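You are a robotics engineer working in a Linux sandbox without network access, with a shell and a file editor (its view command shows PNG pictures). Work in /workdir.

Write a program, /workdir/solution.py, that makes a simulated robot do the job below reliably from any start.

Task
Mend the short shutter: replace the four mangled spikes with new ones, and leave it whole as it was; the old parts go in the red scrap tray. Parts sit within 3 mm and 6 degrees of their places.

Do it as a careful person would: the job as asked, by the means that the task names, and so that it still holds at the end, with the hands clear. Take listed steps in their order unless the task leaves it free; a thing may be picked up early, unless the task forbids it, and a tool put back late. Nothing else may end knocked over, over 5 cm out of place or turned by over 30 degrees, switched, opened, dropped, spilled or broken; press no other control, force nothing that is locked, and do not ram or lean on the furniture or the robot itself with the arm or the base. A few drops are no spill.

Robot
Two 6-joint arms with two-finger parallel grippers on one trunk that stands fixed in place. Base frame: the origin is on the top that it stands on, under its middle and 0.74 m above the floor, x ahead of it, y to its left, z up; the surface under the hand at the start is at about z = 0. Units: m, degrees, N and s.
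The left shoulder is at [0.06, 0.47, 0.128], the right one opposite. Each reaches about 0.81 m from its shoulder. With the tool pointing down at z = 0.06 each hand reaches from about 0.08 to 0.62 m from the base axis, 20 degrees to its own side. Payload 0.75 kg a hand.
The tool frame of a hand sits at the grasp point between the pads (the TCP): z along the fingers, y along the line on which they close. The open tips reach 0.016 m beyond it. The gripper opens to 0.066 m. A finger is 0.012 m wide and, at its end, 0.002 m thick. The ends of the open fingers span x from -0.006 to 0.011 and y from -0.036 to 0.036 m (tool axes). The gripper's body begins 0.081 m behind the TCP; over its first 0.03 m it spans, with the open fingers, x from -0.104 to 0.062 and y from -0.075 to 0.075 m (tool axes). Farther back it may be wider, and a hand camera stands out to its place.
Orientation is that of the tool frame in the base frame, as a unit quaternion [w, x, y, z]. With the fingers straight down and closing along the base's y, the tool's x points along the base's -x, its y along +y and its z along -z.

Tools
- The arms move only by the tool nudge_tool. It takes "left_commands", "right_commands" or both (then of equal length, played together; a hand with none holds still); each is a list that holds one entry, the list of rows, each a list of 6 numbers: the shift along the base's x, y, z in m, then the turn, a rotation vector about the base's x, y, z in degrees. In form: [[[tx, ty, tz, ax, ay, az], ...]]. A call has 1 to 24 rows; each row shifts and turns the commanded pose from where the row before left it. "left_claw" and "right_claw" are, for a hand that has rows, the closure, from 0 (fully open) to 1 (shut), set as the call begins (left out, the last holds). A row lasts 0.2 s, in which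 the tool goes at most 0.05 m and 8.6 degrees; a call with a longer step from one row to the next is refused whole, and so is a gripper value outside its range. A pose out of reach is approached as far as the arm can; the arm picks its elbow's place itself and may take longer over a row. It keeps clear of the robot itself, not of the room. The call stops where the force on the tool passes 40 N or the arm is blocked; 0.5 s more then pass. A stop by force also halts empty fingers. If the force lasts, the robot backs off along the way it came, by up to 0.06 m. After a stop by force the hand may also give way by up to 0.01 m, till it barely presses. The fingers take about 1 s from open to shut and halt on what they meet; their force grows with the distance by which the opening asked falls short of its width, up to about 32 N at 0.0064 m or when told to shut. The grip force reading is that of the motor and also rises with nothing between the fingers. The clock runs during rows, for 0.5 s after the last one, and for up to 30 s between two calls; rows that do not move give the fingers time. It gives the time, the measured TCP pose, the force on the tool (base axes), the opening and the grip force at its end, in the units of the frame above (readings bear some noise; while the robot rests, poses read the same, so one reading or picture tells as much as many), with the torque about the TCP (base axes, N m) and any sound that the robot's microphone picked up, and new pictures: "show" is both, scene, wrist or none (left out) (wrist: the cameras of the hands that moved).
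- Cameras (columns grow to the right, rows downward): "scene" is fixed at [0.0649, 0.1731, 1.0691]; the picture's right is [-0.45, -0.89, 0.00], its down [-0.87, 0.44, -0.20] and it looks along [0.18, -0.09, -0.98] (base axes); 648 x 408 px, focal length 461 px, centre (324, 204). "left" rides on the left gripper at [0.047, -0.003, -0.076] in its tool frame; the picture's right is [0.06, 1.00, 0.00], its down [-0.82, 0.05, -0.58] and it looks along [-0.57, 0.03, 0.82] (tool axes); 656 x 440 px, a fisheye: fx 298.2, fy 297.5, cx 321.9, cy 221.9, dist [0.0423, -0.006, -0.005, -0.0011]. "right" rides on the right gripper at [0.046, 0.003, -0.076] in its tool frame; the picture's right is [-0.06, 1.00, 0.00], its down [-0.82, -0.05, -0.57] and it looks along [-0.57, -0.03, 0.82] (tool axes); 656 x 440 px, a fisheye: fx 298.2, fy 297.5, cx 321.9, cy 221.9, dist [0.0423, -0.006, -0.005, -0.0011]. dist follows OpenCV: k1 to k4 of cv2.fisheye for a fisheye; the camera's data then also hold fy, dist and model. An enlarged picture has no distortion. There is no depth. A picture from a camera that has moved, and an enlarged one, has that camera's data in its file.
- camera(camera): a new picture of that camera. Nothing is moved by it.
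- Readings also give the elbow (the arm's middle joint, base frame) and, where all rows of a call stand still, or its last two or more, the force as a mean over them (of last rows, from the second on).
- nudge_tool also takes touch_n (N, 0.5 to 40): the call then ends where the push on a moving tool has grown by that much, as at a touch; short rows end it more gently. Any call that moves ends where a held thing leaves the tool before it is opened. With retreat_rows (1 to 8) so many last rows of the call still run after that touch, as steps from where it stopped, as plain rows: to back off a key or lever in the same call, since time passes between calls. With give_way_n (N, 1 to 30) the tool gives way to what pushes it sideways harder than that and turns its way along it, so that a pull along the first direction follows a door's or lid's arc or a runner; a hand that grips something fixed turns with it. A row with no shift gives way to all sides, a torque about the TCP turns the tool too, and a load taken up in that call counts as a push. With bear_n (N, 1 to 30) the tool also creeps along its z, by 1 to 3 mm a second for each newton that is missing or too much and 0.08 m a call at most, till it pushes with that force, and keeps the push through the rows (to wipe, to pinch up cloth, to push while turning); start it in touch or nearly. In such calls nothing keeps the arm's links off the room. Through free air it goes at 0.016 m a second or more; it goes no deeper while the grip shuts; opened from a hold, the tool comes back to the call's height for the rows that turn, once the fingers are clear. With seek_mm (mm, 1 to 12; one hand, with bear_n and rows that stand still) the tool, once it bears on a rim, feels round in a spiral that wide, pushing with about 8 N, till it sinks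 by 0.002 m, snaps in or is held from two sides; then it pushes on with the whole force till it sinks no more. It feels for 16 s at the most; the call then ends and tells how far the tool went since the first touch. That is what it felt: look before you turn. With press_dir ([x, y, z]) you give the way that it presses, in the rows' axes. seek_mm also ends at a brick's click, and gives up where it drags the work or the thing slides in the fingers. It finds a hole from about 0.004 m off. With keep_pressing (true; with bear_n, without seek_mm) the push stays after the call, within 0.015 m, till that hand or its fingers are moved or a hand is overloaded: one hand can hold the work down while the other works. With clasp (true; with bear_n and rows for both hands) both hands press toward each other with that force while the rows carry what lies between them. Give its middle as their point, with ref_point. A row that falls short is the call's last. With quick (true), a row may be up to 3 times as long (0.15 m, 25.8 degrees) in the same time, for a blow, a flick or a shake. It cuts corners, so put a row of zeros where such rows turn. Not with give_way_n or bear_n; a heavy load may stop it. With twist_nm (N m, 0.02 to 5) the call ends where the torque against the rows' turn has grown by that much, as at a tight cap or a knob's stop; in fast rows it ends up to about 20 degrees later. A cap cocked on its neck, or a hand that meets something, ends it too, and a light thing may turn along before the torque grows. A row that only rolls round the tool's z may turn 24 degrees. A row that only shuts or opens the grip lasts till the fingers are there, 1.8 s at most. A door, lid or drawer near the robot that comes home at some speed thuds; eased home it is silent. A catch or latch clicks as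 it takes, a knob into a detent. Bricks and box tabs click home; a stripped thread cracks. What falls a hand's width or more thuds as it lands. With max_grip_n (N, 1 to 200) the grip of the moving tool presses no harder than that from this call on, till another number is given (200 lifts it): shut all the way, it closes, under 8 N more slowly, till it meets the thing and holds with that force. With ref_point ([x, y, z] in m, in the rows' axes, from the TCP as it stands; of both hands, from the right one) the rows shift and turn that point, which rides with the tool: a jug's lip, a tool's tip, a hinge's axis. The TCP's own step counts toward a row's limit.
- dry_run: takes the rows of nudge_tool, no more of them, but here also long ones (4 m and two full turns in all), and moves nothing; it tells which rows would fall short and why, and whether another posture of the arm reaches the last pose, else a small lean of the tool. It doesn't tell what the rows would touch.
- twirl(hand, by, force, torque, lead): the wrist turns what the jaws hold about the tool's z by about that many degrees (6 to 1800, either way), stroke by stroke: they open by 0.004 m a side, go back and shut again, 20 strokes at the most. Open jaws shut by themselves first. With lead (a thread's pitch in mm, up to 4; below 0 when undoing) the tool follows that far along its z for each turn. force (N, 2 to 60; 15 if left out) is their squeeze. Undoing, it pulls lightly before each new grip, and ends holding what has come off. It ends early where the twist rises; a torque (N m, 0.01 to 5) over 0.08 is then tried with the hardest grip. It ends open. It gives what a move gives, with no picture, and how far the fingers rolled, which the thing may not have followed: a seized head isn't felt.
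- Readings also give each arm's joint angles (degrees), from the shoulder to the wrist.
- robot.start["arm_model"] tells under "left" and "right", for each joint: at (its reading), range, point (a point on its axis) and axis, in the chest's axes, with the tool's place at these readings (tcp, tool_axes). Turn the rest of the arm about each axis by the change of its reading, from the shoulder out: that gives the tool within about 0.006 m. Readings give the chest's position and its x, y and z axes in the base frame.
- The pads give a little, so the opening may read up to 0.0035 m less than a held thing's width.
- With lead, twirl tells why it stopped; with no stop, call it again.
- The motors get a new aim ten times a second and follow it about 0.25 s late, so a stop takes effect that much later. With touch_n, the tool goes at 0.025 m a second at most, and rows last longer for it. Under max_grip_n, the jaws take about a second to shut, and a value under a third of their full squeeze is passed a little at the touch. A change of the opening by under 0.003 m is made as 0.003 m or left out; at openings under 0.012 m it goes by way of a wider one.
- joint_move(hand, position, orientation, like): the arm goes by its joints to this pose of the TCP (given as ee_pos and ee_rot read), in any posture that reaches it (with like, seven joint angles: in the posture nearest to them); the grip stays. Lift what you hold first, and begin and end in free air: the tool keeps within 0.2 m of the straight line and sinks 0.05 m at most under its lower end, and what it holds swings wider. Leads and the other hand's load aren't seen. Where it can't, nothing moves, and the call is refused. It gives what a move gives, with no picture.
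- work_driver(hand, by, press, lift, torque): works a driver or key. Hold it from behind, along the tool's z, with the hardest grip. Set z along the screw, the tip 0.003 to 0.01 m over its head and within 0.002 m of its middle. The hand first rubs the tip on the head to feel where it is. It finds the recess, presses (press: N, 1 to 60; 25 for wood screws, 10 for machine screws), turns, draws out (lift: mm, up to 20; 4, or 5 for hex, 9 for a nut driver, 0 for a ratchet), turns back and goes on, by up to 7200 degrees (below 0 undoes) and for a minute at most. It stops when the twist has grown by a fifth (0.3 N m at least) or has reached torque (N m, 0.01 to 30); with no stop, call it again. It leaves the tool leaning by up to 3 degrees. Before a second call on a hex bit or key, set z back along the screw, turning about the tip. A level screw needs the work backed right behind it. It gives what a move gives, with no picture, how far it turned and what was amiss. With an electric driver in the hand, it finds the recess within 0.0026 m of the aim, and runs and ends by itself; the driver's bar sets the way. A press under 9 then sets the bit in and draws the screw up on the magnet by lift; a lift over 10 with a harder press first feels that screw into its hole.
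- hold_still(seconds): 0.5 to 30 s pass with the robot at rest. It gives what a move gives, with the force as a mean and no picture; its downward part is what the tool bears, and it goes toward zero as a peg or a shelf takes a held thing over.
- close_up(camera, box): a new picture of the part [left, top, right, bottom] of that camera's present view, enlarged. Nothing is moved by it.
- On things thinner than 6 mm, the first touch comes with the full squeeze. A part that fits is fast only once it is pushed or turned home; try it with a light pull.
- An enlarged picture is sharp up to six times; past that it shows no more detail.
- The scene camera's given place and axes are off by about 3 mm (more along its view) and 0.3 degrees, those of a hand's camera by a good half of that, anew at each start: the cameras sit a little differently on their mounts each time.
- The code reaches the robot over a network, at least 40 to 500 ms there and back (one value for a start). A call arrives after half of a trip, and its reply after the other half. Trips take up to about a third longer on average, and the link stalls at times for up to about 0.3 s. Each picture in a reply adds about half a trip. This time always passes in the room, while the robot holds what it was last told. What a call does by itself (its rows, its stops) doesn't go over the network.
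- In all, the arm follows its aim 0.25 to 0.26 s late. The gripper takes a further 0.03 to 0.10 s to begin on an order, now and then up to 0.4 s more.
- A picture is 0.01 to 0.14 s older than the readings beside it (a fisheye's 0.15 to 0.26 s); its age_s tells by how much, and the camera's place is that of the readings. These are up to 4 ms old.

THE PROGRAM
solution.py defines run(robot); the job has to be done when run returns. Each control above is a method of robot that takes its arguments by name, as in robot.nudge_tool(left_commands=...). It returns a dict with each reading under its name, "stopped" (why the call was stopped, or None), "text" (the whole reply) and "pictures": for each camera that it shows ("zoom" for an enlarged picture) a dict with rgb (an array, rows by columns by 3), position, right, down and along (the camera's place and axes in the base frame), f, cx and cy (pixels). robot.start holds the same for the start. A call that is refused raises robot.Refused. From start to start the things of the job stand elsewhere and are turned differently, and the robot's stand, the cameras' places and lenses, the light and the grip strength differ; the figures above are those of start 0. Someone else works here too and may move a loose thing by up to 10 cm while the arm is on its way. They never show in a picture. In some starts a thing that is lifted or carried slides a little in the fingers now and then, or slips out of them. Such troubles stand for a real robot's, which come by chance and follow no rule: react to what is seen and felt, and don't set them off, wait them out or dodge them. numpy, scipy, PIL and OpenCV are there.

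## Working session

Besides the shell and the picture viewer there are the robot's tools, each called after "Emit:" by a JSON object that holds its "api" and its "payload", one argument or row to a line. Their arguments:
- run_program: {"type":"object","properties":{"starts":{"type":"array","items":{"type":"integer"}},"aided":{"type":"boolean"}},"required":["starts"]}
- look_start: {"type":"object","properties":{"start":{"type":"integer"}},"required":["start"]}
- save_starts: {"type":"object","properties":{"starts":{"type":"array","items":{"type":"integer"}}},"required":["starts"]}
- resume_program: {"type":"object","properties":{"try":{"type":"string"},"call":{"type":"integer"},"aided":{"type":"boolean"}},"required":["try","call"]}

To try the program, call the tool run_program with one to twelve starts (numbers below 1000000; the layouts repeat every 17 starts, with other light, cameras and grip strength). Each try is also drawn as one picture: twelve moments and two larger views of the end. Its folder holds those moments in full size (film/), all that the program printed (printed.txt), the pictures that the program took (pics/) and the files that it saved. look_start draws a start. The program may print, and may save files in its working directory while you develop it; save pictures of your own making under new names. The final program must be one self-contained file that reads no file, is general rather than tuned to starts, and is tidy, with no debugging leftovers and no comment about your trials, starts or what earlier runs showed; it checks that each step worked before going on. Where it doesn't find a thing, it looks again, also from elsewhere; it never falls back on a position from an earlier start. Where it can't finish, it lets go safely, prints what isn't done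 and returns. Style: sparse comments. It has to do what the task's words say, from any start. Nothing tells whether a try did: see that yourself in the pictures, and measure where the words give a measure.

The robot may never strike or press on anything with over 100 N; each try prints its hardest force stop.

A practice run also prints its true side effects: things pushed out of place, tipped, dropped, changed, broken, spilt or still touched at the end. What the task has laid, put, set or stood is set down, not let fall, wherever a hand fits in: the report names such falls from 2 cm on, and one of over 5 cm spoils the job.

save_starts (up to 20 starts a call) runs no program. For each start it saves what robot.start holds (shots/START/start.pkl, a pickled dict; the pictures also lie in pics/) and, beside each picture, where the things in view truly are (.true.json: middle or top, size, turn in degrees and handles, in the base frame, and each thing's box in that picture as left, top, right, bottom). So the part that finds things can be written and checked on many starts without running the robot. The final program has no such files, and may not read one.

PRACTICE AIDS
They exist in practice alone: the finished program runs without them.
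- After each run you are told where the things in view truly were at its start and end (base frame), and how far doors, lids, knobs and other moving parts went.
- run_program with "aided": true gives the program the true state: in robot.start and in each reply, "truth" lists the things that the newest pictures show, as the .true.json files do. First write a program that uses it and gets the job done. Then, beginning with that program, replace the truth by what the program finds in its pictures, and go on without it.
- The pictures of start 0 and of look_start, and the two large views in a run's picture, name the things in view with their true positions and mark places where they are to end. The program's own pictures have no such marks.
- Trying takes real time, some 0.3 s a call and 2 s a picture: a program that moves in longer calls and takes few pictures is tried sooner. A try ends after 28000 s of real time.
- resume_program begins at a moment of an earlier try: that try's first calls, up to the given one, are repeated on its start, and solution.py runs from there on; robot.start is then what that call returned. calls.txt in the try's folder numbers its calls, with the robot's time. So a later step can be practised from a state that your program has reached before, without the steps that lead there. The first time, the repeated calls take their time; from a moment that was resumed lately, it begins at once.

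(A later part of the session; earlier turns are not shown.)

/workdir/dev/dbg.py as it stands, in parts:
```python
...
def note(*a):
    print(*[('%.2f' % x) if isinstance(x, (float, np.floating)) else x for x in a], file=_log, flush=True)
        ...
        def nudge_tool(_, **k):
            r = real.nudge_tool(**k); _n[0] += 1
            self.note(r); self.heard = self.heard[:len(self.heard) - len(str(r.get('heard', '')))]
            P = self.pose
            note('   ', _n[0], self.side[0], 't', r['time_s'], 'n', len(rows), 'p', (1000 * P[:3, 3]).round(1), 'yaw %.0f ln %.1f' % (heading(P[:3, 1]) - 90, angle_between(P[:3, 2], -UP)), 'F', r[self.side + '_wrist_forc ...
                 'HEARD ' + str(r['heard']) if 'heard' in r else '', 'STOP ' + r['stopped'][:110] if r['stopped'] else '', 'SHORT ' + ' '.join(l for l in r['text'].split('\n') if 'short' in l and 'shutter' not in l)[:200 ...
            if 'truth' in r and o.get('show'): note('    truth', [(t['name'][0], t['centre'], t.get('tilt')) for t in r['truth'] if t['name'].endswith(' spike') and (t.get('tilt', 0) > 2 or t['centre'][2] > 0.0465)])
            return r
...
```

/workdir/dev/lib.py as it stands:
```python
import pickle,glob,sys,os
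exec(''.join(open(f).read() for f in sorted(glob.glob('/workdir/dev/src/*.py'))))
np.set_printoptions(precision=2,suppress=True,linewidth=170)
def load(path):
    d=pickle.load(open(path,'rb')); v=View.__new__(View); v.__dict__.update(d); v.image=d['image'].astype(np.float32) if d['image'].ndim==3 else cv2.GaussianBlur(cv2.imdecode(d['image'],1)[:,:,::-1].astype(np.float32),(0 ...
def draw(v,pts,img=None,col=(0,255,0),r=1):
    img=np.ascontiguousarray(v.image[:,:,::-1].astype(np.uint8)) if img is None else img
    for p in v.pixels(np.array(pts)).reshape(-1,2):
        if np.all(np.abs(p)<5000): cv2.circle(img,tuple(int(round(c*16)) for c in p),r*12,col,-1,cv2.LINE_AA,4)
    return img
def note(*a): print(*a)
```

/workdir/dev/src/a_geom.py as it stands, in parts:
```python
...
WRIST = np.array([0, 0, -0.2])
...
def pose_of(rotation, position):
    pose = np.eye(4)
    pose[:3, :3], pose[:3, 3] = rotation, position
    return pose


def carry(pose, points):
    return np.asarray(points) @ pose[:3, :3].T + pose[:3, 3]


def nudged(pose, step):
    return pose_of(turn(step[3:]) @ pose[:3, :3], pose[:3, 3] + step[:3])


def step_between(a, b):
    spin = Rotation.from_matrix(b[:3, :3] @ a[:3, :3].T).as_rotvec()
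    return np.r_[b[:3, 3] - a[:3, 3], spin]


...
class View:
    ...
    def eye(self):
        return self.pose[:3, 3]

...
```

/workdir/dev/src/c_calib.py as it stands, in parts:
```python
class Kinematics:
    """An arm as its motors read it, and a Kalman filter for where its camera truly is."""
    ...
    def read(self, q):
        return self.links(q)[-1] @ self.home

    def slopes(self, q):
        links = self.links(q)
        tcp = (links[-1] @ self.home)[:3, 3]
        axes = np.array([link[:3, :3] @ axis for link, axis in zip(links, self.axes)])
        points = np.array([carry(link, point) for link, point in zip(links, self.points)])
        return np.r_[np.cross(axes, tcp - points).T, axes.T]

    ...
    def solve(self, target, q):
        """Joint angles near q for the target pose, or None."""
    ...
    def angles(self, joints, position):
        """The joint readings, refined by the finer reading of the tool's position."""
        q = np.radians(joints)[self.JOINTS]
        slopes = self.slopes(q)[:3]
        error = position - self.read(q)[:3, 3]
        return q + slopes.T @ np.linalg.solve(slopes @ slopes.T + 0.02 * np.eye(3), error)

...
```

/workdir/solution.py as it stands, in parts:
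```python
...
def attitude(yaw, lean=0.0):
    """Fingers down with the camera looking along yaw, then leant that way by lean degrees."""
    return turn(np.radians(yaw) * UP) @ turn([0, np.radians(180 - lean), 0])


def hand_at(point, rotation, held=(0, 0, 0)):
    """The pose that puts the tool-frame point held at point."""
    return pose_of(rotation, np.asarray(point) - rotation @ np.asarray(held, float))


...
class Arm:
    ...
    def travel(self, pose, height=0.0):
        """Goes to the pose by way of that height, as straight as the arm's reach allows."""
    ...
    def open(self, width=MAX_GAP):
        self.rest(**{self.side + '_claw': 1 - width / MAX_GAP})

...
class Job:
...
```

View /workdir/runs/009_start0/film.png

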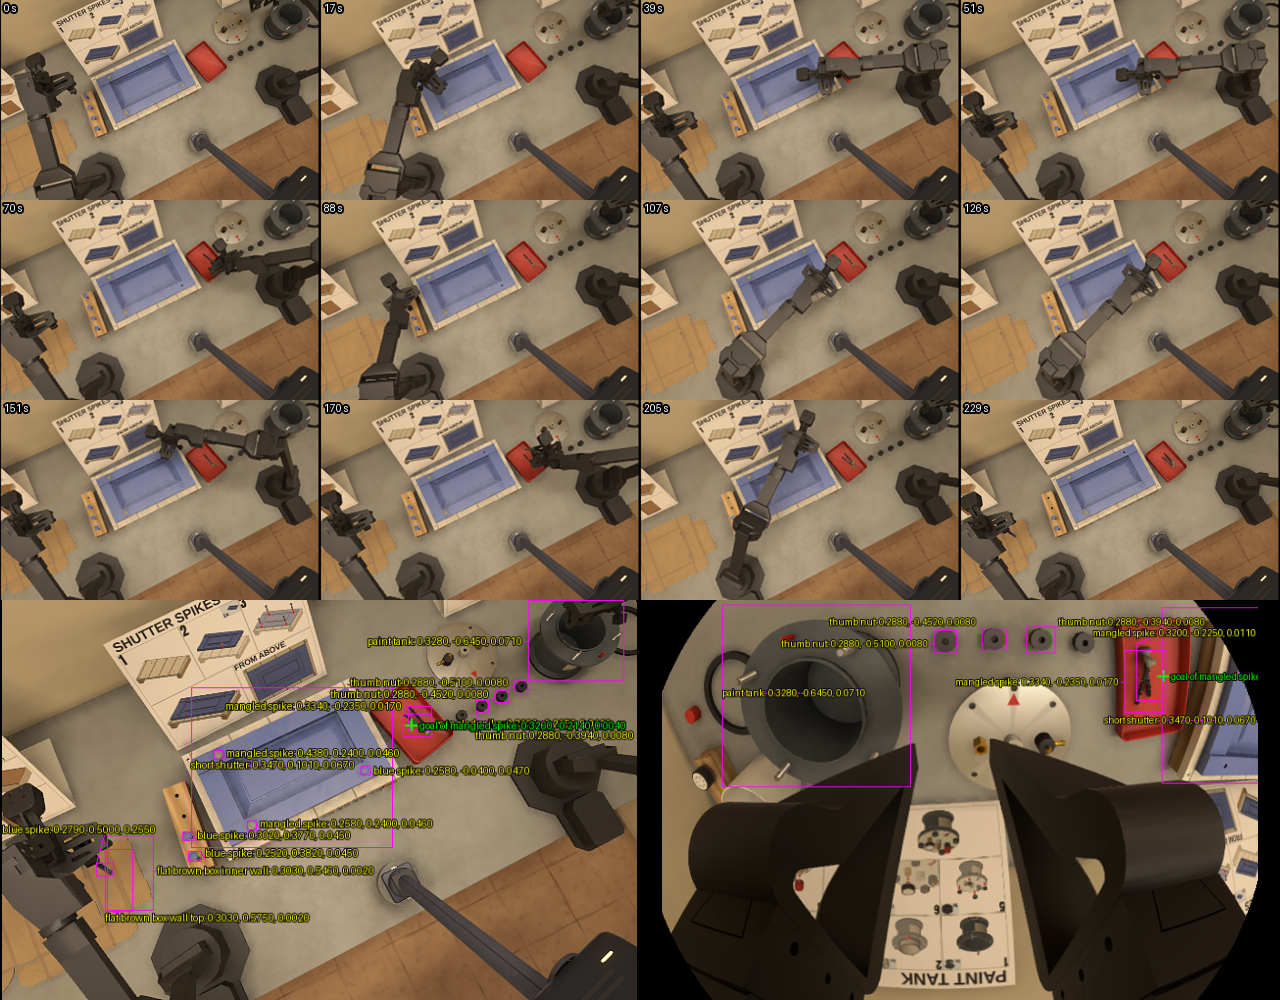

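```bash
cd /workdir; ls runs/009_start0 | head -20; sed -n 60,66p runs/009_start0/calls.txt | cut -c1-400; cat dev/fr.py; ls runs/004_start0 runs/005_start0 | head -40
```

```text
calls.txt
film
film.png
log.txt
pics
printed.txt
solution.py
v001_s.pkl
v002_l.pkl
v003_l.pkl
v004_l.pkl
v005_r.pkl
v006_r.pkl
v007_r.pkl
v008_r.pkl
v009_z.pkl
v010_r.pkl
v011_l.pkl
v012_z.pkl
v013_l.pkl
60 101.8 s close_up
61 103.2 s nudge_tool
62 104.2 s nudge_tool
63 105.0 s nudge_tool
64 105.8 s nudge_tool
65 107.0 s nudge_tool
66 108.3 s nudge_tool
from kin import *
np.set_printoptions(precision=2, suppress=True, linewidth=170)
for run in ['005_start0','005_start11']:
  st,log=pickle.load(open(f'../runs/{run}/calib.pkl','rb'))
  for side in ['left','right']:
    K=Kin(st,side);prev=None;A=[];b=[]
    for e in log:
        if e['side']!=side: continue
        r=e['r'];q=np.array(r[side+'_joint angles'])[J]
        qm=K.ik(np.array(r[side+'_ee_pos']),qR(r[side+'_ee_rot']),q);qc=K.ik(e['cp'],e['cR'],q)
        if prev is not None:
            p,R,Jm=K.jac(qm);Ji=np.degrees(np.linalg.inv(Jm))
            # direction at the end of the straight path
            d=np.r_[e['cp']-prev[0],np.radians(logd(e['cR']@prev[1].T))];v=Ji@d
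            A.append(np.hstack([Ji[:,:3]*1e-3,Ji[:,3:]@R*np.pi/180,np.diag(np.tanh(v/3)),np.eye(6)]));b.append(qc-qm)
        prev=(e['cp'],e['cR'])
    A=np.vstack(A);b=np.concatenate(b);x=np.linalg.solve(A.T@A+np.eye(18)*0.01,A.T@b)
    print(run,side,'p0',x[:3],'R0',x[3:6],'dead',x[6:12],'bias',x[12:],'res',(b-A@x).reshape(-1,6).std(0))
    if run=='005_start11' and side=='left': print((b-A@x).reshape(-1,6))
runs/004_start0:
calls.txt
film
film.png
pics
printed.txt
solution.py

runs/005_start0:
calib.pkl
calls.txt
film
film.png
pics
printed.txt
solution.py
```

```bash
cd /workdir/dev; cat > exp3.py <<'EOF'

def run(robot):
    rec = []
    class R:
        start = robot.start; Refused = robot.Refused
        def __getattr__(s, n):
            def f(**k):
                r = getattr(robot, n)(**k); rec.append((n, k, {a: b for a, b in r.items() if a not in ('pictures', 'truth')})); return r
            return f
    rb = R(); job = Job(rb); a = job.left
    def raw(*rows, **k): return rb.nudge_tool(left_commands=[[list(map(float, r)) for r in rows]], **k)
    for target in (hand_at([0.44, -0.04, 0.2], attitude(-53, 28)), hand_at([0.3, 0.24, 0.2], attitude(-40, 20))):
        a.note(raw([0] * 6)); a.travel(target, 0.2)
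        for d, n in (([0, 0, -0.005], 6), ([0, 0, 0.005], 7), ([0, 0, -0.005], 7), ([0, 0, 0.005], 6), ([0.002, -0.003, 0], 4), ([-0.002, 0.003, 0], 4), ([0.003, 0.002, 0], 3), ([-0.003, -0.002, 0], 3)):
            for _ in range(n): raw([*d, 0, 0, 0])
        raw([0, 0, 0.03, 0, 0, 0]); raw([0] * 6); raw([0] * 6); rb.hold_still(seconds=5)
        rb.nudge_tool(right_commands=[[[0, 0, 0.01, 0, 0, 0]]]); raw([0] * 6); raw([0, 0, -0.03, 0, 0, 0])
        rb.nudge_tool(right_commands=[[[0, 0, -0.01, 0, 0, 0]]]); raw([0] * 6)
    pickle.dump(({k: v for k, v in robot.start.items()}, rec), open('rec.pkl', 'wb'))
EOF
cat src/*.py dbg.py exp3.py > ../solution.py
```

```text
(no output)
```

Emit:
{"api": "run_program", "payload": {
  "starts": [0],
  "aided": true
}}

```text
start 0: the program ran to its end; ended at 101 s after 102 calls; force stops 0; side effects: none; picture: runs/010_start0/film.png
truly, at the start (base frame, m): short shutter middle [0.348, 0.1, 0.067], turned -90.0 degrees; blue spike middle [0.252, 0.382, 0.045], turned -94.0 degrees; blue spike middle [0.301, 0.378, 0.045], turned -94.0 degrees; blue spike middle [0.353, 0.374, 0.045], turned -94.0 degrees; blue spike middle [0.407, 0.37, 0.045], turned -94.0 degrees; mangled spike middle [0.258, 0.24, 0.046], turned -90.0 degrees; mangled spike middle [0.438, 0.24, 0.046], turned -90.0 degrees; mangled spike middle [0.258, -0.04, 0.046], turned -90.0 degrees; mangled spike middle [0.438, -0.04, 0.046], turned -90.0 degrees; spike tray top [0.325, -0.214, 0.004], turned -78.0 degrees; tank cover middle [0.433, -0.425, 0.02], turned -90.0 degrees; thumb nut middle [0.288, -0.452, 0.008], turned -90.0 degrees; thumb nut middle [0.288, -0.51, 0.008], turned -90.0 degrees; thumb nut middle [0.288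, -0.394, 0.008], turned -90.0 degrees; paint tank middle [0.328, -0.645, 0.071], turned -90.0 degrees; thumb nut middle [0.288, -0.336, 0.008], turned -90.0 degrees
truly, at the end (base frame, m): short shutter middle [0.348, 0.1, 0.067], turned -90.0 degrees; blue spike middle [0.252, 0.382, 0.045], turned -94.0 degrees; blue spike middle [0.301, 0.378, 0.045], turned -94.0 degrees; blue spike middle [0.353, 0.374, 0.045], turned -94.0 degrees; blue spike middle [0.407, 0.37, 0.045], turned -94.0 degrees; mangled spike middle [0.258, 0.24, 0.046], turned -90.0 degrees; mangled spike middle [0.438, 0.24, 0.046], turned -90.0 degrees; mangled spike middle [0.258, -0.04, 0.046], turned -90.0 degrees; mangled spike middle [0.438, -0.04, 0.046], turned -90.0 degrees; spike tray top [0.325, -0.214, 0.004], turned -78.0 degrees; tank cover middle [0.433, -0.425, 0.02], turned -90.0 degrees; thumb nut middle [0.288, -0.452, 0.008], turned -90.0 degrees; thumb nut middle [0.288, -0.51, 0.008], turned -90.0 degrees; thumb nut middle [0.288, -0.394, 0.008], turned -90.0 degrees; paint tank middle [0.328, -0.645, 0.071], turned -90.0 degrees; drilled block middle [0.328, 0.376, 0.02], turned -94.0 degrees
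```

```bash
cd /workdir/dev; cat > t_fr.py <<'EOF'
from lib import *
st,rec=pickle.load(open('../runs/010_start0/rec.pkl','rb'))
K=Kinematics(st,'left')
print(rec[3][2]['text'][:900])
def P(r): 
    w,x,y,z=r['left_ee_rot']; return pose_of(Rotation.from_quat([x,y,z,w]).as_matrix(),r['left_ee_pos'])
C=P(st)
for i,(n,k,r) in enumerate(rec):
    rows=k.get('left_commands',[[]])[0]
    for row in rows: C=nudged(C,np.r_[row[:3],np.radians(row[3:])])
    q=K.angles(r['left_joint angles'],r['left_ee_pos']); J=K.slopes(q)
    tau=J.T@np.r_[r['left_wrist_force'],r['left_torque']]
    d=np.degrees(np.linalg.solve(J,step_between(P(r),C)))
    if i<62: print(i,n[:4],len(rows),(1000*np.sum(rows,0)[:3]).round(0) if rows else '',(1000*np.array(r['left_ee_pos'])).round(1),'q',np.degrees(q[:3]),'d',d,'tau',tau)
EOF
python3 t_fr.py | tr -s ' '
```

```text
time_s: 6.7
left_ee_pos: [0.4419, -0.0404, 0.174]
left_ee_rot: [0.207, 0.433, 0.871, -0.107]
left_wrist_force: [9.7, -11.9, 5.8]
left_torque: [0.3, 0.13, 0.07]
left_finger_gap: 0.0661
left_finger_force: 0.1
left_joint angles: [53.1, 44.0, 0.0, 36.4, 0.2, 72.7, 0.2]
left_elbow: [0.2109, 0.2691, 0.302]
right_ee_pos: [0.3958, -0.4701, 0.2044]
right_ee_rot: [-0.004, 0.001, 1.0, -0.001]
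right_wrist_force: [-1.2, -0.2, -0.7]
right_torque: [0.01, 0.07, 0.0]
right_finger_gap: 0.0661
right_finger_force: 0.1
right_joint angles: [0.0, -3.9, 0.0, 99.1, -0.1, 85.4, 0.1]
right_elbow: [0.099, -0.4699, 0.431]
left joints allow a turn about the tool's z of: [170.0, -170.0]
chest position: [0.0001, -0.0001, 0.1281]
chest axes: [[1.0, 0.0, 0.0], [0.0, 1.0, 0.0], [0.0, 0.0, 1.0]]
0 nudg 1 [0. 0. 0.] [360.3 390.8 311.9] q [14.66 -7.01 81.83] d [ 0.04 0. 0.01 -0.11 0.01 0. ] tau [ 0.17 -0.19 0.01 0.01 0.18 0.04]
1 nudg 18 [ 80. -433. -118.] [441.2 -39. 188.9] q [53.11 43.98 33.72] d [ 0.33 0.76 -2.19 -0.34 0.97 0.2 ] tau [-0.34 -2.2 -2.16 -0.17 -1.23 0. ]
2 nudg 1 [ 0. 0. -5.] [442.1 -40.4 182.4] q [53.12 44.03 34.9 ] d [ 0.35 0.13 -1.34 -0.46 0.8 0.24] tau [ 0.13 -2.85 -3.52 -0.03 -2.46 -0.01]
3 nudg 1 [ 0. 0. -5.] [441.9 -40.4 174. ] q [53.13 44.01 36.43] d [ 0.35 -0.19 -1.29 -0.5 0.69 0.2 ] tau [-0.48 -2.67 -3.89 -0.2 -2.94 0.03]
4 nudg 1 [ 0. 0. -5.] [441.5 -40. 160.2] q [53.14 43.99 38.91] d [ 0.33 -0.57 -2.07 -0.45 1.17 0.25] tau [-0.16 -2.4 -4.91 -0.09 -4.15 -0.02]
5 nudg 1 [ 0. 0. -5.] [440.9 -40.2 150.7] q [53.2 43.96 40.7 ] d [ 0.31 -1.07 -1.87 -0.58 1.02 0.36] tau [-0.35 -2.8 -5.98 -0.13 -4.98 -0.02]
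6 nudg 1 [ 0. 0. -5.] [440.6 -41.1 144.8] q [53.28 43.93 41.88] d [ 0.23 -1.36 -1.51 -0.55 0.94 0.29] tau [-0.54 -2.25 -5.84 -0.16 -5.03 -0. ]
7 nudg 1 [ 0. 0. -5.] [440.7 -41.4 140.6] q [53.28 43.9 42.74] d [ 0.2 -1.45 -1.23 -0.48 0.84 0.26] tau [-0.64 -2.76 -5.94 -0.18 -4.81 0.01]
8 nudg 1 [0. 0. 5.] [440.2 -40.8 140.3] q [53.29 43.88 42.78] d [ 0.19 -1.37 -2.3 -0.47 1.57 0.2 ] tau [-0.55 1.61 -0.48 -0.19 -1.46 0.01]
9 nudg 1 [0. 0. 5.] [439.8 -40.3 146.4] q [53.29 43.87 41.6 ] d [ 0.19 -1.02 -2.74 -0.46 1.66 0.18] tau [-0.18 4.11 3.91 -0.07 2. 0.01]
10 nudg 1 [0. 0. 5.] [439.9 -40.5 155.8] q [53.29 43.86 39.92] d [ 0.18 -0.6 -2.78 -0.43 1.64 0.31] tau [0.16 4.42 4.57 0.01 2.6 0. ]
11 nudg 1 [0. 0. 5.] [439.5 -39.9 160.1] q [53.29 43.85 39.11] d [ 0.2 -0.31 -3.43 -0.49 1.9 0.34] tau [ 0.97 4.08 4.37 0.25 2.59 -0.02]
12 nudg 1 [0. 0. 5.] [439.8 -40.7 174.1] q [53.31 43.88 36.6 ] d [ 0.18 0.24 -2.96 -0.48 1.68 0.29] tau [-0.31 3.34 5.25 -0.11 4.17 0.01]
13 nudg 1 [0. 0. 5.] [439.6 -40.1 180.8] q [53.29 43.86 35.4 ] d [ 0.2 0.89 -3.91 -0.48 2.24 0.3 ] tau [0.35 4.38 5.98 0.11 4.52 0.01]
14 nudg 1 [0. 0. 5.] [439.6 -40.3 192.6] q [53.3 44.16 32.7 ] d [ 0.18 1.3 -3.53 -0.46 1.98 0.21] tau [0.37 3.98 6.54 0.07 5.68 0.01]
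15 nudg 1 [ 0. 0. -5.] [440.2 -41.3 185.9] q [53.31 44.29 33.73] d [ 0.15 0.56 -2.44 -0.4 1.48 0.19] tau [-0.79 -3.25 -3.58 -0.23 -2.36 -0.01]
16 nudg 1 [ 0. 0. -5.] [440.4 -41.6 177. ] q [53.31 44.29 35.33] d [ 0.17 0. -2.03 -0.47 1.25 0.27] tau [-0.96 -2.77 -4.19 -0.29 -3.31 -0. ]
17 nudg 1 [ 0. 0. -5.] [440.4 -42. 167. ] q [53.33 44.27 37.19] d [ 0.13 -0.56 -1.82 -0.39 1.17 0.18] tau [-0.37 -3.31 -5.18 -0.09 -4.06 0.01]
18 nudg 1 [ 0. 0. -5.] [440.3 -41.6 158.6] q [53.32 44.19 38.83] d [ 0.16 -0.85 -1.84 -0.46 1.13 0.24] tau [-0.17 -2.78 -5.48 -0.06 -4.58 -0.01]
19 nudg 1 [ 0. 0. -5.] [440.7 -42.2 155. ] q [53.32 44.2 39.53] d [ 0.16 -1.26 -0.81 -0.46 0.51 0.24] tau [-0.65 -2.9 -5.47 -0.21 -4.45 0.02]
20 nudg 1 [ 0. 0. -5.] [440. -41.5 143.4] q [53.33 44.17 41.64] d [ 0.15 -1.52 -1.45 -0.48 0.87 0.3 ] tau [-0.15 -2.55 -6.46 -0.05 -5.57 0. ]
21 nudg 1 [ 0. 0. -5.] [440. -41.8 137.8] q [53.35 44.17 42.71] d [ 0.13 -1.69 -1.23 -0.47 0.84 0.29] tau [-0.3 -3. -6.5 -0.05 -5.28 0.02]
22 nudg 1 [0. 0. 5.] [439.2 -40.6 137.9] q [53.34 44.1 42.7 ] d [ 0.11 -1.57 -2.3 -0.4 1.35 0.21] tau [0.68 4.14 3.07 0.16 1.04 0.03]
23 nudg 1 [0. 0. 5.] [439.9 -41.2 149.6] q [53.32 44.1 40.62] d [ 0.16 -1.33 -1.57 -0.48 0.81 0.3 ] tau [-0.19 3.95 3.98 -0.12 2.17 -0.01]
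24 nudg 1 [0. 0. 5.] [439.9 -41.4 156.8] q [53.33 44.09 39.33] d [ 0.12 -0.87 -2.09 -0.38 1.23 0.13] tau [-0.19 4.29 4.7 -0.05 2.87 0. ]
25 nudg 1 [0. 0. 5.] [439.6 -41.1 163.7] q [53.31 44.06 38.11] d [ 0.13 -0.43 -2.6 -0.45 1.47 0.2 ] tau [-0.1 3.78 4.55 -0.05 3.01 -0.01]
26 nudg 1 [0. 0. 5.] [439.7 -41. 176.7] q [53.3 44.08 35.75] d [ 0.13 0.18 -2.38 -0.4 1.26 0.24] tau [-0.08 3.95 5.63 -0.07 4.32 -0.01]
27 nudg 1 [0. 0. 5.] [439.3 -40.7 183. ] q [53.31 44.09 34.55] d [ 0.14 0.63 -3.02 -0.45 1.6 0.23] tau [ 0.45 3.69 5.79 0.13 4.77 -0.01]
28 nudg 1 [ 2. -3. 0.] [441. -43.1 188.6] q [53.32 45.17 31.62] d [ 0.14 1.52 -3.76 -0.44 1.99 0.18] tau [ 0.13 4.04 6.45 0.03 5.65 -0. ]
29 nudg 1 [ 2. -3. 0.] [443.6 -46.3 188.5] q [53.3 47.76 26.72] d [ 0.18 1.76 -4.31 -0.46 2.3 0.2 ] tau [-0.1 3.25 5.52 -0.02 5.42 -0. ]
30 nudg 1 [ 2. -3. 0.] [446. -49.8 188.5] q [53.31 51.13 20.23] d [ 0.19 2.5 -5.85 -0.48 3.08 0.29] tau [-0.22 1.8 3.47 -0.06 4.07 0.03]
31 nudg 1 [ 2. -3. 0.] [446.8 -51.1 188.3] q [53.32 53.73 15.14] d [ 0.19 11.76 -24.44 -0.48 12.41 0.32] tau [ 0.01 0.02 1.16 -0.01 2.03 -0.01]
32 nudg 1 [-2. 3. 0.] [446.3 -50. 160.9] q [53.31 51.65 24. ] d [ 0.18 0.43 -6.56 -0.43 3.6 0.32] tau [-0.76 -2.19 -4.83 -0.24 -5.47 -0.03]
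33 nudg 1 [-2. 3. 0.] [444.1 -47.1 162.3] q [53.31 49.12 28.61] d [ 0.17 -0.17 -5.12 -0.46 2.93 0.22] tau [-0.35 -3.15 -6.22 -0.1 -6.22 -0.03]
34 nudg 1 [-2. 3. 0.] [441.5 -43.9 161.9] q [53.32 46.85 32.98] d [ 0.12 -0.63 -4.26 -0.39 2.37 0.17] tau [-0.06 -2.71 -6.43 -0.02 -6.28 0. ]
35 nudg 1 [-2. 3. 0.] [439.9 -41.6 161.8] q [53.32 45.47 35.61] d [ 0.15 -1.12 -3.36 -0.51 2.02 0.22] tau [ 0.05 -2.31 -6.63 0. -6.49 0. ]
36 nudg 1 [3. 2. 0.] [440.8 -40.6 162. ] q [53.2 45.33 35.83] d [-0.09 -0.95 -3.66 -0.4 2.14 -0.03] tau [ 0.52 1.24 -1.27 0.09 -2.33 0.03]
37 nudg 1 [3. 2. 0.] [444.1 -37.8 164. ] q [52.74 45.27 35.58] d [-0.02 -0.82 -3.51 -0.41 1.86 0.05] tau [ 0.56 -0.95 -3.64 0.09 -3.71 -0.01]
38 nudg 1 [3. 2. 0.] [447.4 -35.3 164.5] q [52.32 45.21 35.59] d [ 0.01 -0.6 -3.86 -0.36 2.08 0.09] tau [ 0.88 -0.01 -2.28 0.2 -2.65 0.02]
39 nudg 1 [-3. -2. 0.] [446. -35.8 162.8] q [52.44 45.08 36.14] d [ 0.27 -0.6 -4.16 -0.56 2.29 0.53] tau [-0.68 -3. -6.88 -0.12 -6.33 -0.04]
40 nudg 1 [-3. -2. 0.] [442.8 -37.3 163.3] q [52.81 44.78 36.6 ] d [ 0.26 -0.29 -4.66 -0.49 2.58 0.34] tau [-0.87 -2.74 -6.99 -0.21 -6.56 -0.02]
41 nudg 1 [-3. -2. 0.] [440.5 -38.7 164. ] q [53.09 44.76 36.51] d [ 0.36 -0.28 -4.54 -0.54 2.45 0.44] tau [-0.4 1.82 -0.04 -0.08 -1.1 -0.01]
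42 nudg 1 [ 0. 0. 30.] [437.5 -37.4 214.2] q [53.27 45.6 25.72] d [ 0.2 5.58 -12.45 -0.49 6.6 0.31] tau [-0.54 3.08 5.22 -0.11 5.25 -0.03]
43 nudg 1 [0. 0. 0.] [437.2 -37.4 214.3] q [53.29 45.71 25.45] d [ 0.19 5.55 -12.34 -0.53 6.42 0.3 ] tau [-0.7 3.96 5.71 -0.17 5.34 0.02]
44 nudg 1 [0. 0. 0.] [437.2 -37.4 214.4] q [53.29 45.77 25.32] d [ 0.17 5.84 -12.92 -0.47 6.81 0.29] tau [-0.07 3.45 5.17 -0. 4.93 -0.02]
45 hold 0 [437.3 -37.8 214.6] q [53.3 45.87 25.13] d [ 0.16 5.6 -12.43 -0.47 6.56 0.27] tau [-0.31 2. 3.27 -0.1 3.25 -0.01]
46 nudg 0 [437.3 -37.9 214.6] q [53.3 45.87 25.12] d [ 0.15 5.54 -12.32 -0.46 6.51 0.26] tau [ 0.18 1.56 2.92 0.07 3.06 -0. ]
47 nudg 1 [0. 0. 0.] [437.3 -37.9 214.6] q [53.3 45.87 25.12] d [ 0.15 5.54 -12.32 -0.46 6.51 0.26] tau [-0.62 0.85 2.48 -0.17 2.95 -0.04]
48 nudg 1 [ 0. 0. -30.] [438. -42.6 159.2] q [53.53 45.44 36.1 ] d [-0.08 -1.14 -3.79 -0.38 2.31 0.08] tau [-0.57 -2.56 -6.7 -0.1 -6.41 -0.01]
49 nudg 0 [437.7 -42.4 160.4] q [53.54 45.08 36.6 ] d [-0.08 -0.86 -4.13 -0.44 2.51 0.09] tau [-0.32 -2.35 -6.41 -0.05 -6.1 -0.01]
50 nudg 1 [0. 0. 0.] [437.6 -42.4 160.6] q [53.56 45.01 36.69] d [-0.1 -0.67 -4.47 -0.39 2.79 0.12] tau [-0.84 -2.18 -5.99 -0.21 -5.7 -0.03]
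51 nudg 1 [0. 0. 0.] [437.5 -42.4 160.8] q [53.57 44.99 36.69] d [-0.11 -0.65 -4.47 -0.38 2.77 0.11] tau [-0.56 -1.83 -5.61 -0.14 -5.46 -0.03]
52 nudg 16 [-140. 287. 47.] [299.6 245.8 235.2] q [ 44.31 -20.31 112.31] d [ 0.07 -0.05 -0.96 -0.12 0.63 0.19] tau [ 0.78 -0.17 -4.04 0.43 -2.81 0.06]
53 nudg 1 [ 0. 0. -5.] [298.3 247.5 231. ] q [ 44.31 -20.43 113.12] d [ 0.15 0.19 -0.95 -0.17 0.12 0.41] tau [-0.11 -0.47 -3.87 -0.1 -2.04 0.03]
54 nudg 1 [ 0. 0. -5.] [298.7 247.3 227.7] q [ 44.25 -20.42 113.78] d [ 0.14 0.18 -0.64 -0.12 -0.07 0.4 ] tau [ 0.49 -0.38 -4.09 0.14 -2.22 -0.01]
55 nudg 1 [ 0. 0. -5.] [298.1 247.5 222.8] q [ 44.28 -20.43 114.71] d [ 0.12 0.23 -0.63 -0.17 -0.23 0.39] tau [ 0.18 -0.4 -3.57 -0.01 -1.83 -0.02]
56 nudg 1 [ 0. 0. -5.] [298.4 247.6 218.1] q [ 44.24 -20.42 115.64] d [ 0.11 0.32 -0.71 -0.06 -0.04 0.36] tau [-0.02 -0.47 -3.56 -0.07 -1.81 0. ]
57 nudg 1 [ 0. 0. -5.] [297.7 247.8 213.5] q [ 44.27 -20.48 116.57] d [ 0.17 0.41 -0.69 -0.28 -0.21 0.6 ] tau [ 0.33 -0.54 -3.67 0.07 -1.82 -0. ]
58 nudg 1 [ 0. 0. -5.] [298.2 247.5 210.4] q [ 44.25 -20.46 117.23] d [ 0.17 0.56 -0.55 -0.26 -0.13 0.64] tau [-0.07 -0.44 -2.93 -0.1 -1.41 -0.02]
59 nudg 1 [0. 0. 5.] [296.6 248.8 209.6] q [ 44.28 -20.52 117.3 ] d [ 0.14 0.45 -1.41 -0.25 0.22 0.55] tau [ 0.27 1.34 1.06 0.19 -0.25 0.03]
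60 nudg 1 [0. 0. 5.] [296.9 248.9 213. ] q [ 44.22 -20.5 116.6 ] d [ 0.15 0.32 -1.57 -0.16 0.37 0.4 ] tau [-0.41 1.88 2.68 -0.16 0.55 -0. ]
61 nudg 1 [0. 0. 5.] [296.9 248.9 217.4] q [ 44.26 -20.48 115.69] d [ 0.14 0.31 -1.68 -0.14 0.46 0.34] tau [-0.68 2.38 3.07 -0.31 0.51 -0.02]
```

```bash
cd /workdir/dev; cat > t_fr2.py <<'EOF'
from lib import *
st,rec=pickle.load(open('../runs/010_start0/rec.pkl','rb'))
K=Kinematics(st,'left')
def P(r): 
    w,x,y,z=r['left_ee_rot']; return pose_of(Rotation.from_quat([x,y,z,w]).as_matrix(),r['left_ee_pos'])
C=P(st); steps=[]; Q=[]
for i,(n,k,r) in enumerate(rec):
    rows=k.get('left_commands',[[]])[0]; cs=[]
    for row in rows: C=nudged(C,np.r_[row[:3],np.radians(row[3:])]); cs.append(C)
    steps.append(cs); Q.append(K.angles(r['left_joint angles'],r['left_ee_pos']))
Q=np.array(Q)
def ik(T,q):
    for _ in range(6):
        q=q+np.linalg.solve(K.slopes(q).T@K.slopes(q)+1e-6*np.eye(6),K.slopes(q).T@step_between(K.read(q),T))
    return q
def sim(x,show=False):
    q=Q[0].copy(); qc=q; out=[]
    for i,cs in enumerate(steps):
        for C in cs:
            qc=ik(nudged(C,np.r_[x[0]/1000,0,x[1]/1000,0,0,0]),qc if qc[2]>.3 else Q[i])
            r=np.linalg.norm((carry(K.read(qc),WRIST)-K.shoulder)[:2])
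            play=np.radians([x[2],x[3]+x[4]*(r-.4),x[5],.06,x[6],.06]); bias=np.radians([x[7],x[8]+x[9]*(r-.4),x[10],0,x[11],0])
            q=np.clip(q,qc+bias-play,qc+bias+play)
        out.append(np.degrees(q-Q[i])[[0,1,2,4]]*(Q[i][2]>.52))
        if show and (i>51): print(i,np.degrees(Q[i][:3]),np.degrees(qc-Q[i])[[0,1,2,4]],out[-1])
        q=Q[i].copy()
    return np.array(out)[1:].ravel()
r=least_squares(sim,[0,0,.1,1,1,.45,.15,0,0,0,0,0],loss='soft_l1',f_scale=.2,diff_step=None,max_nfev=15,x_scale=1)
print(r.x, sim(r.x).reshape(-1,4).std(0)); sim(r.x,True)
EOF
timeout 500 python3 t_fr2.py | tr -s ' ' | head -48
```

```text
[-3.33 -7.12 0.2 0.89 -0.04 0.47 0.29 -0.48 0.66 5.72 -0.85 1.18] [0.07 0.08 0.57 0.34]
52 [ 44.31 -20.31 112.31] [ 0.65 -0.43 0.71 -0.58] [ 0.36 0.26 -0.62 0.31]
53 [ 44.31 -20.43 113.12] [ 0.65 -0.26 0.82 -1.26] [ 0. 0.12 -0.51 0.2 ]
54 [ 44.25 -20.42 113.78] [ 0.71 -0.21 1.06 -1.4 ] [ 0.06 -0.01 -0.27 0.06]
55 [ 44.28 -20.43 114.71] [ 0.68 -0.12 1.02 -1.5 ] [-0. 0.01 -0.31 -0.03]
56 [ 44.24 -20.42 115.64] [ 0.72 -0.04 0.97 -1.38] [ 0.04 -0.01 -0.35 0.08]
57 [ 44.27 -20.48 116.57] [ 0.69 0.13 0.91 -1.49] [ 0.01 0.06 -0.41 -0.03]
58 [ 44.25 -20.46 117.23] [ 0.71 0.25 1.11 -1.51] [ 0.03 -0.01 -0.22 -0.05]
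59 [ 44.28 -20.52 117.3 ] [ 0.68 0.18 0.18 -1.04] [ 0. 0.06 -0.2 -0.15]
60 [ 44.22 -20.5 116.6 ] [ 0.74 0.05 0.01 -0.85] [ 0.06 -0.02 -0.37 0.04]
61 [ 44.26 -20.48 115.69] [ 0.7 -0.07 0.04 -0.96] [ 0.02 -0.02 -0.34 -0.07]
62 [ 44.41 -20.52 114.42] [ 0.55 -0.11 0.42 -1.32] [-0.13 0.04 0.04 -0.43]
63 [ 44.41 -20.55 113.57] [ 0.55 -0.14 0.36 -1.14] [-0.01 0.03 -0.02 -0.25]
64 [ 44.46 -20.58 112.7 ] [ 0.5 -0.16 0.32 -1.06] [-0.05 0.03 -0.06 -0.17]
65 [ 44.46 -20.57 111.72] [ 0.5 -0.2 0.37 -1.01] [ 0. -0.01 -0.01 -0.12]
66 [ 44.5 -20.57 111.82] [ 0.46 -0.17 1.2 -1.47] [-0.04 0. -0.1 -0.01]
67 [ 44.47 -20.61 112.65] [ 0.49 -0.09 1.29 -1.57] [ 0.02 0.04 -0.03 -0.11]
68 [ 44.51 -20.61 113.6 ] [ 0.45 -0.02 1.24 -1.51] [-0.03 -0. -0.09 -0.04]
69 [ 44.48 -20.63 114.46] [ 0.48 0.08 1.27 -1.66] [ 0.02 0.02 -0.05 -0.2 ]
70 [ 44.48 -20.64 115.41] [ 0.48 0.19 1.21 -1.57] [ 0. 0.01 -0.12 -0.11]
71 [ 44.51 -20.59 116.12] [ 0.45 0.25 1.36 -1.73] [-0.03 -0.05 0.04 -0.27]
72 [ 44.49 -20.61 117.12] [ 0.47 0.4 1.22 -1.53] [ 0.03 0.02 -0.11 -0.06]
73 [ 44.48 -20.61 117.1 ] [ 0.48 0.26 0.38 -1.03] [ 0.01 -0.01 -0. -0.14]
74 [ 44.5 -20.64 116.38] [ 0.46 0.18 0.24 -1.15] [-0.02 0.03 -0.14 -0.26]
75 [ 44.46 -20.61 115.33] [ 0.5 0.06 0.4 -1.2 ] [ 0.04 -0.03 0.02 -0.31]
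76 [ 44.49 -20.68 114.41] [ 0.47 0.05 0.44 -1.1 ] [-0.03 0.07 0.05 -0.21]
77 [ 44.52 -20.7 113.52] [ 0.44 0.01 0.42 -0.95] [-0.02 0.01 0.03 -0.06]
78 [ 44.5 -20.71 112.6 ] [ 0.46 -0.03 0.42 -1.07] [ 0.02 0.01 0.04 -0.18]
79 [ 44.48 -20.69 111.95] [ 0.64 0.62 0.5 -1.3 ] [ 0.02 -0.02 0.12 -0.13]
80 [ 44.55 -20.5 111.47] [ 0.72 1.11 0.41 -1.41] [ 0.04 0.05 0.03 -0.02]
81 [ 44.57 -19.66 110.86] [ 0.86 0.94 0.44 -1.47] [ 0.18 -0.1 0.06 -0.01]
82 [ 44.84 -19.11 110.52] [ 0.74 1.07 0.19 -1.35] [ 0.06 0.04 -0.19 0.11]
83 [ 44.86 -19.08 110.49] [ 0.57 0.36 0.82 -1.28] [-0.02 -0.03 0.04 -0.01]
84 [ 44.73 -19.08 110.74] [ 0.54 -0.31 1.14 -1.18] [ 0.12 0. -0.18 0.01]
85 [ 44.72 -19.22 111.2 ] [ 0.41 -0.85 1.25 -1.09] [ 0.02 -0.13 -0.07 0. ]
86 [ 44.5 -20. 111.73] [ 0.46 -0.74 1.29 -0.99] [ 0.17 -0.05 -0.04 -0.01]
87 [ 43.87 -20.09 111.79] [ 0.28 -0.51 1.11 -1.02] [-0. 0.09 -0.06 0.03]
88 [ 43.18 -20.08 111.84] [ 0.16 -0.37 0.94 -1.1 ] [-0.12 -0. -0.04 -0.03]
89 [ 42.09 -20.12 111.86] [ 0.45 -0.17 0.78 -1.12] [ 0.17 0.03 -0.02 0.03]
90 [ 42.58 -20.15 111.89] [ 0.76 -0.3 0.89 -1.1 ] [ 0.08 0.04 -0.03 -0.04]
91 [ 43.49 -20.14 111.89] [ 0.66 -0.46 1.01 -1.04] [-0.02 -0.01 0. 0.01]
92 [ 44.26 -20.18 111.93] [ 0.7 -0.56 1.09 -0.98] [ 0.02 0.03 -0.04 0.01]
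93 [ 44.49 -20.2 106.69] [ 0.47 -0.48 0.54 -0.95] [-0.21 0.03 0.16 -0.06]
94 [ 44.51 -20.19 106.28] [ 0.45 -0.5 0.95 -1.23] [-0.03 -0.02 0.41 -0.28]
95 [ 44.52 -20.19 106.22] [ 0.44 -0.49 1.02 -1.26] [-0.01 0. 0.07 -0.02]
96 [ 44.55 -20.27 106.01] [ 0.41 -0.42 1.23 -1.24] [-0.02 0.08 0.21 0.02]
97 [ 44.58 -20.28 106. ] [ 0.38 -0.4 1.24 -1.24] [-0.03 0.02 0.01 0. ]
98 [ 44.58 -20.3 105.98] [ 0.38 -0.39 1.25 -1.24] [-0. 0.02 0.01 0. ]
```

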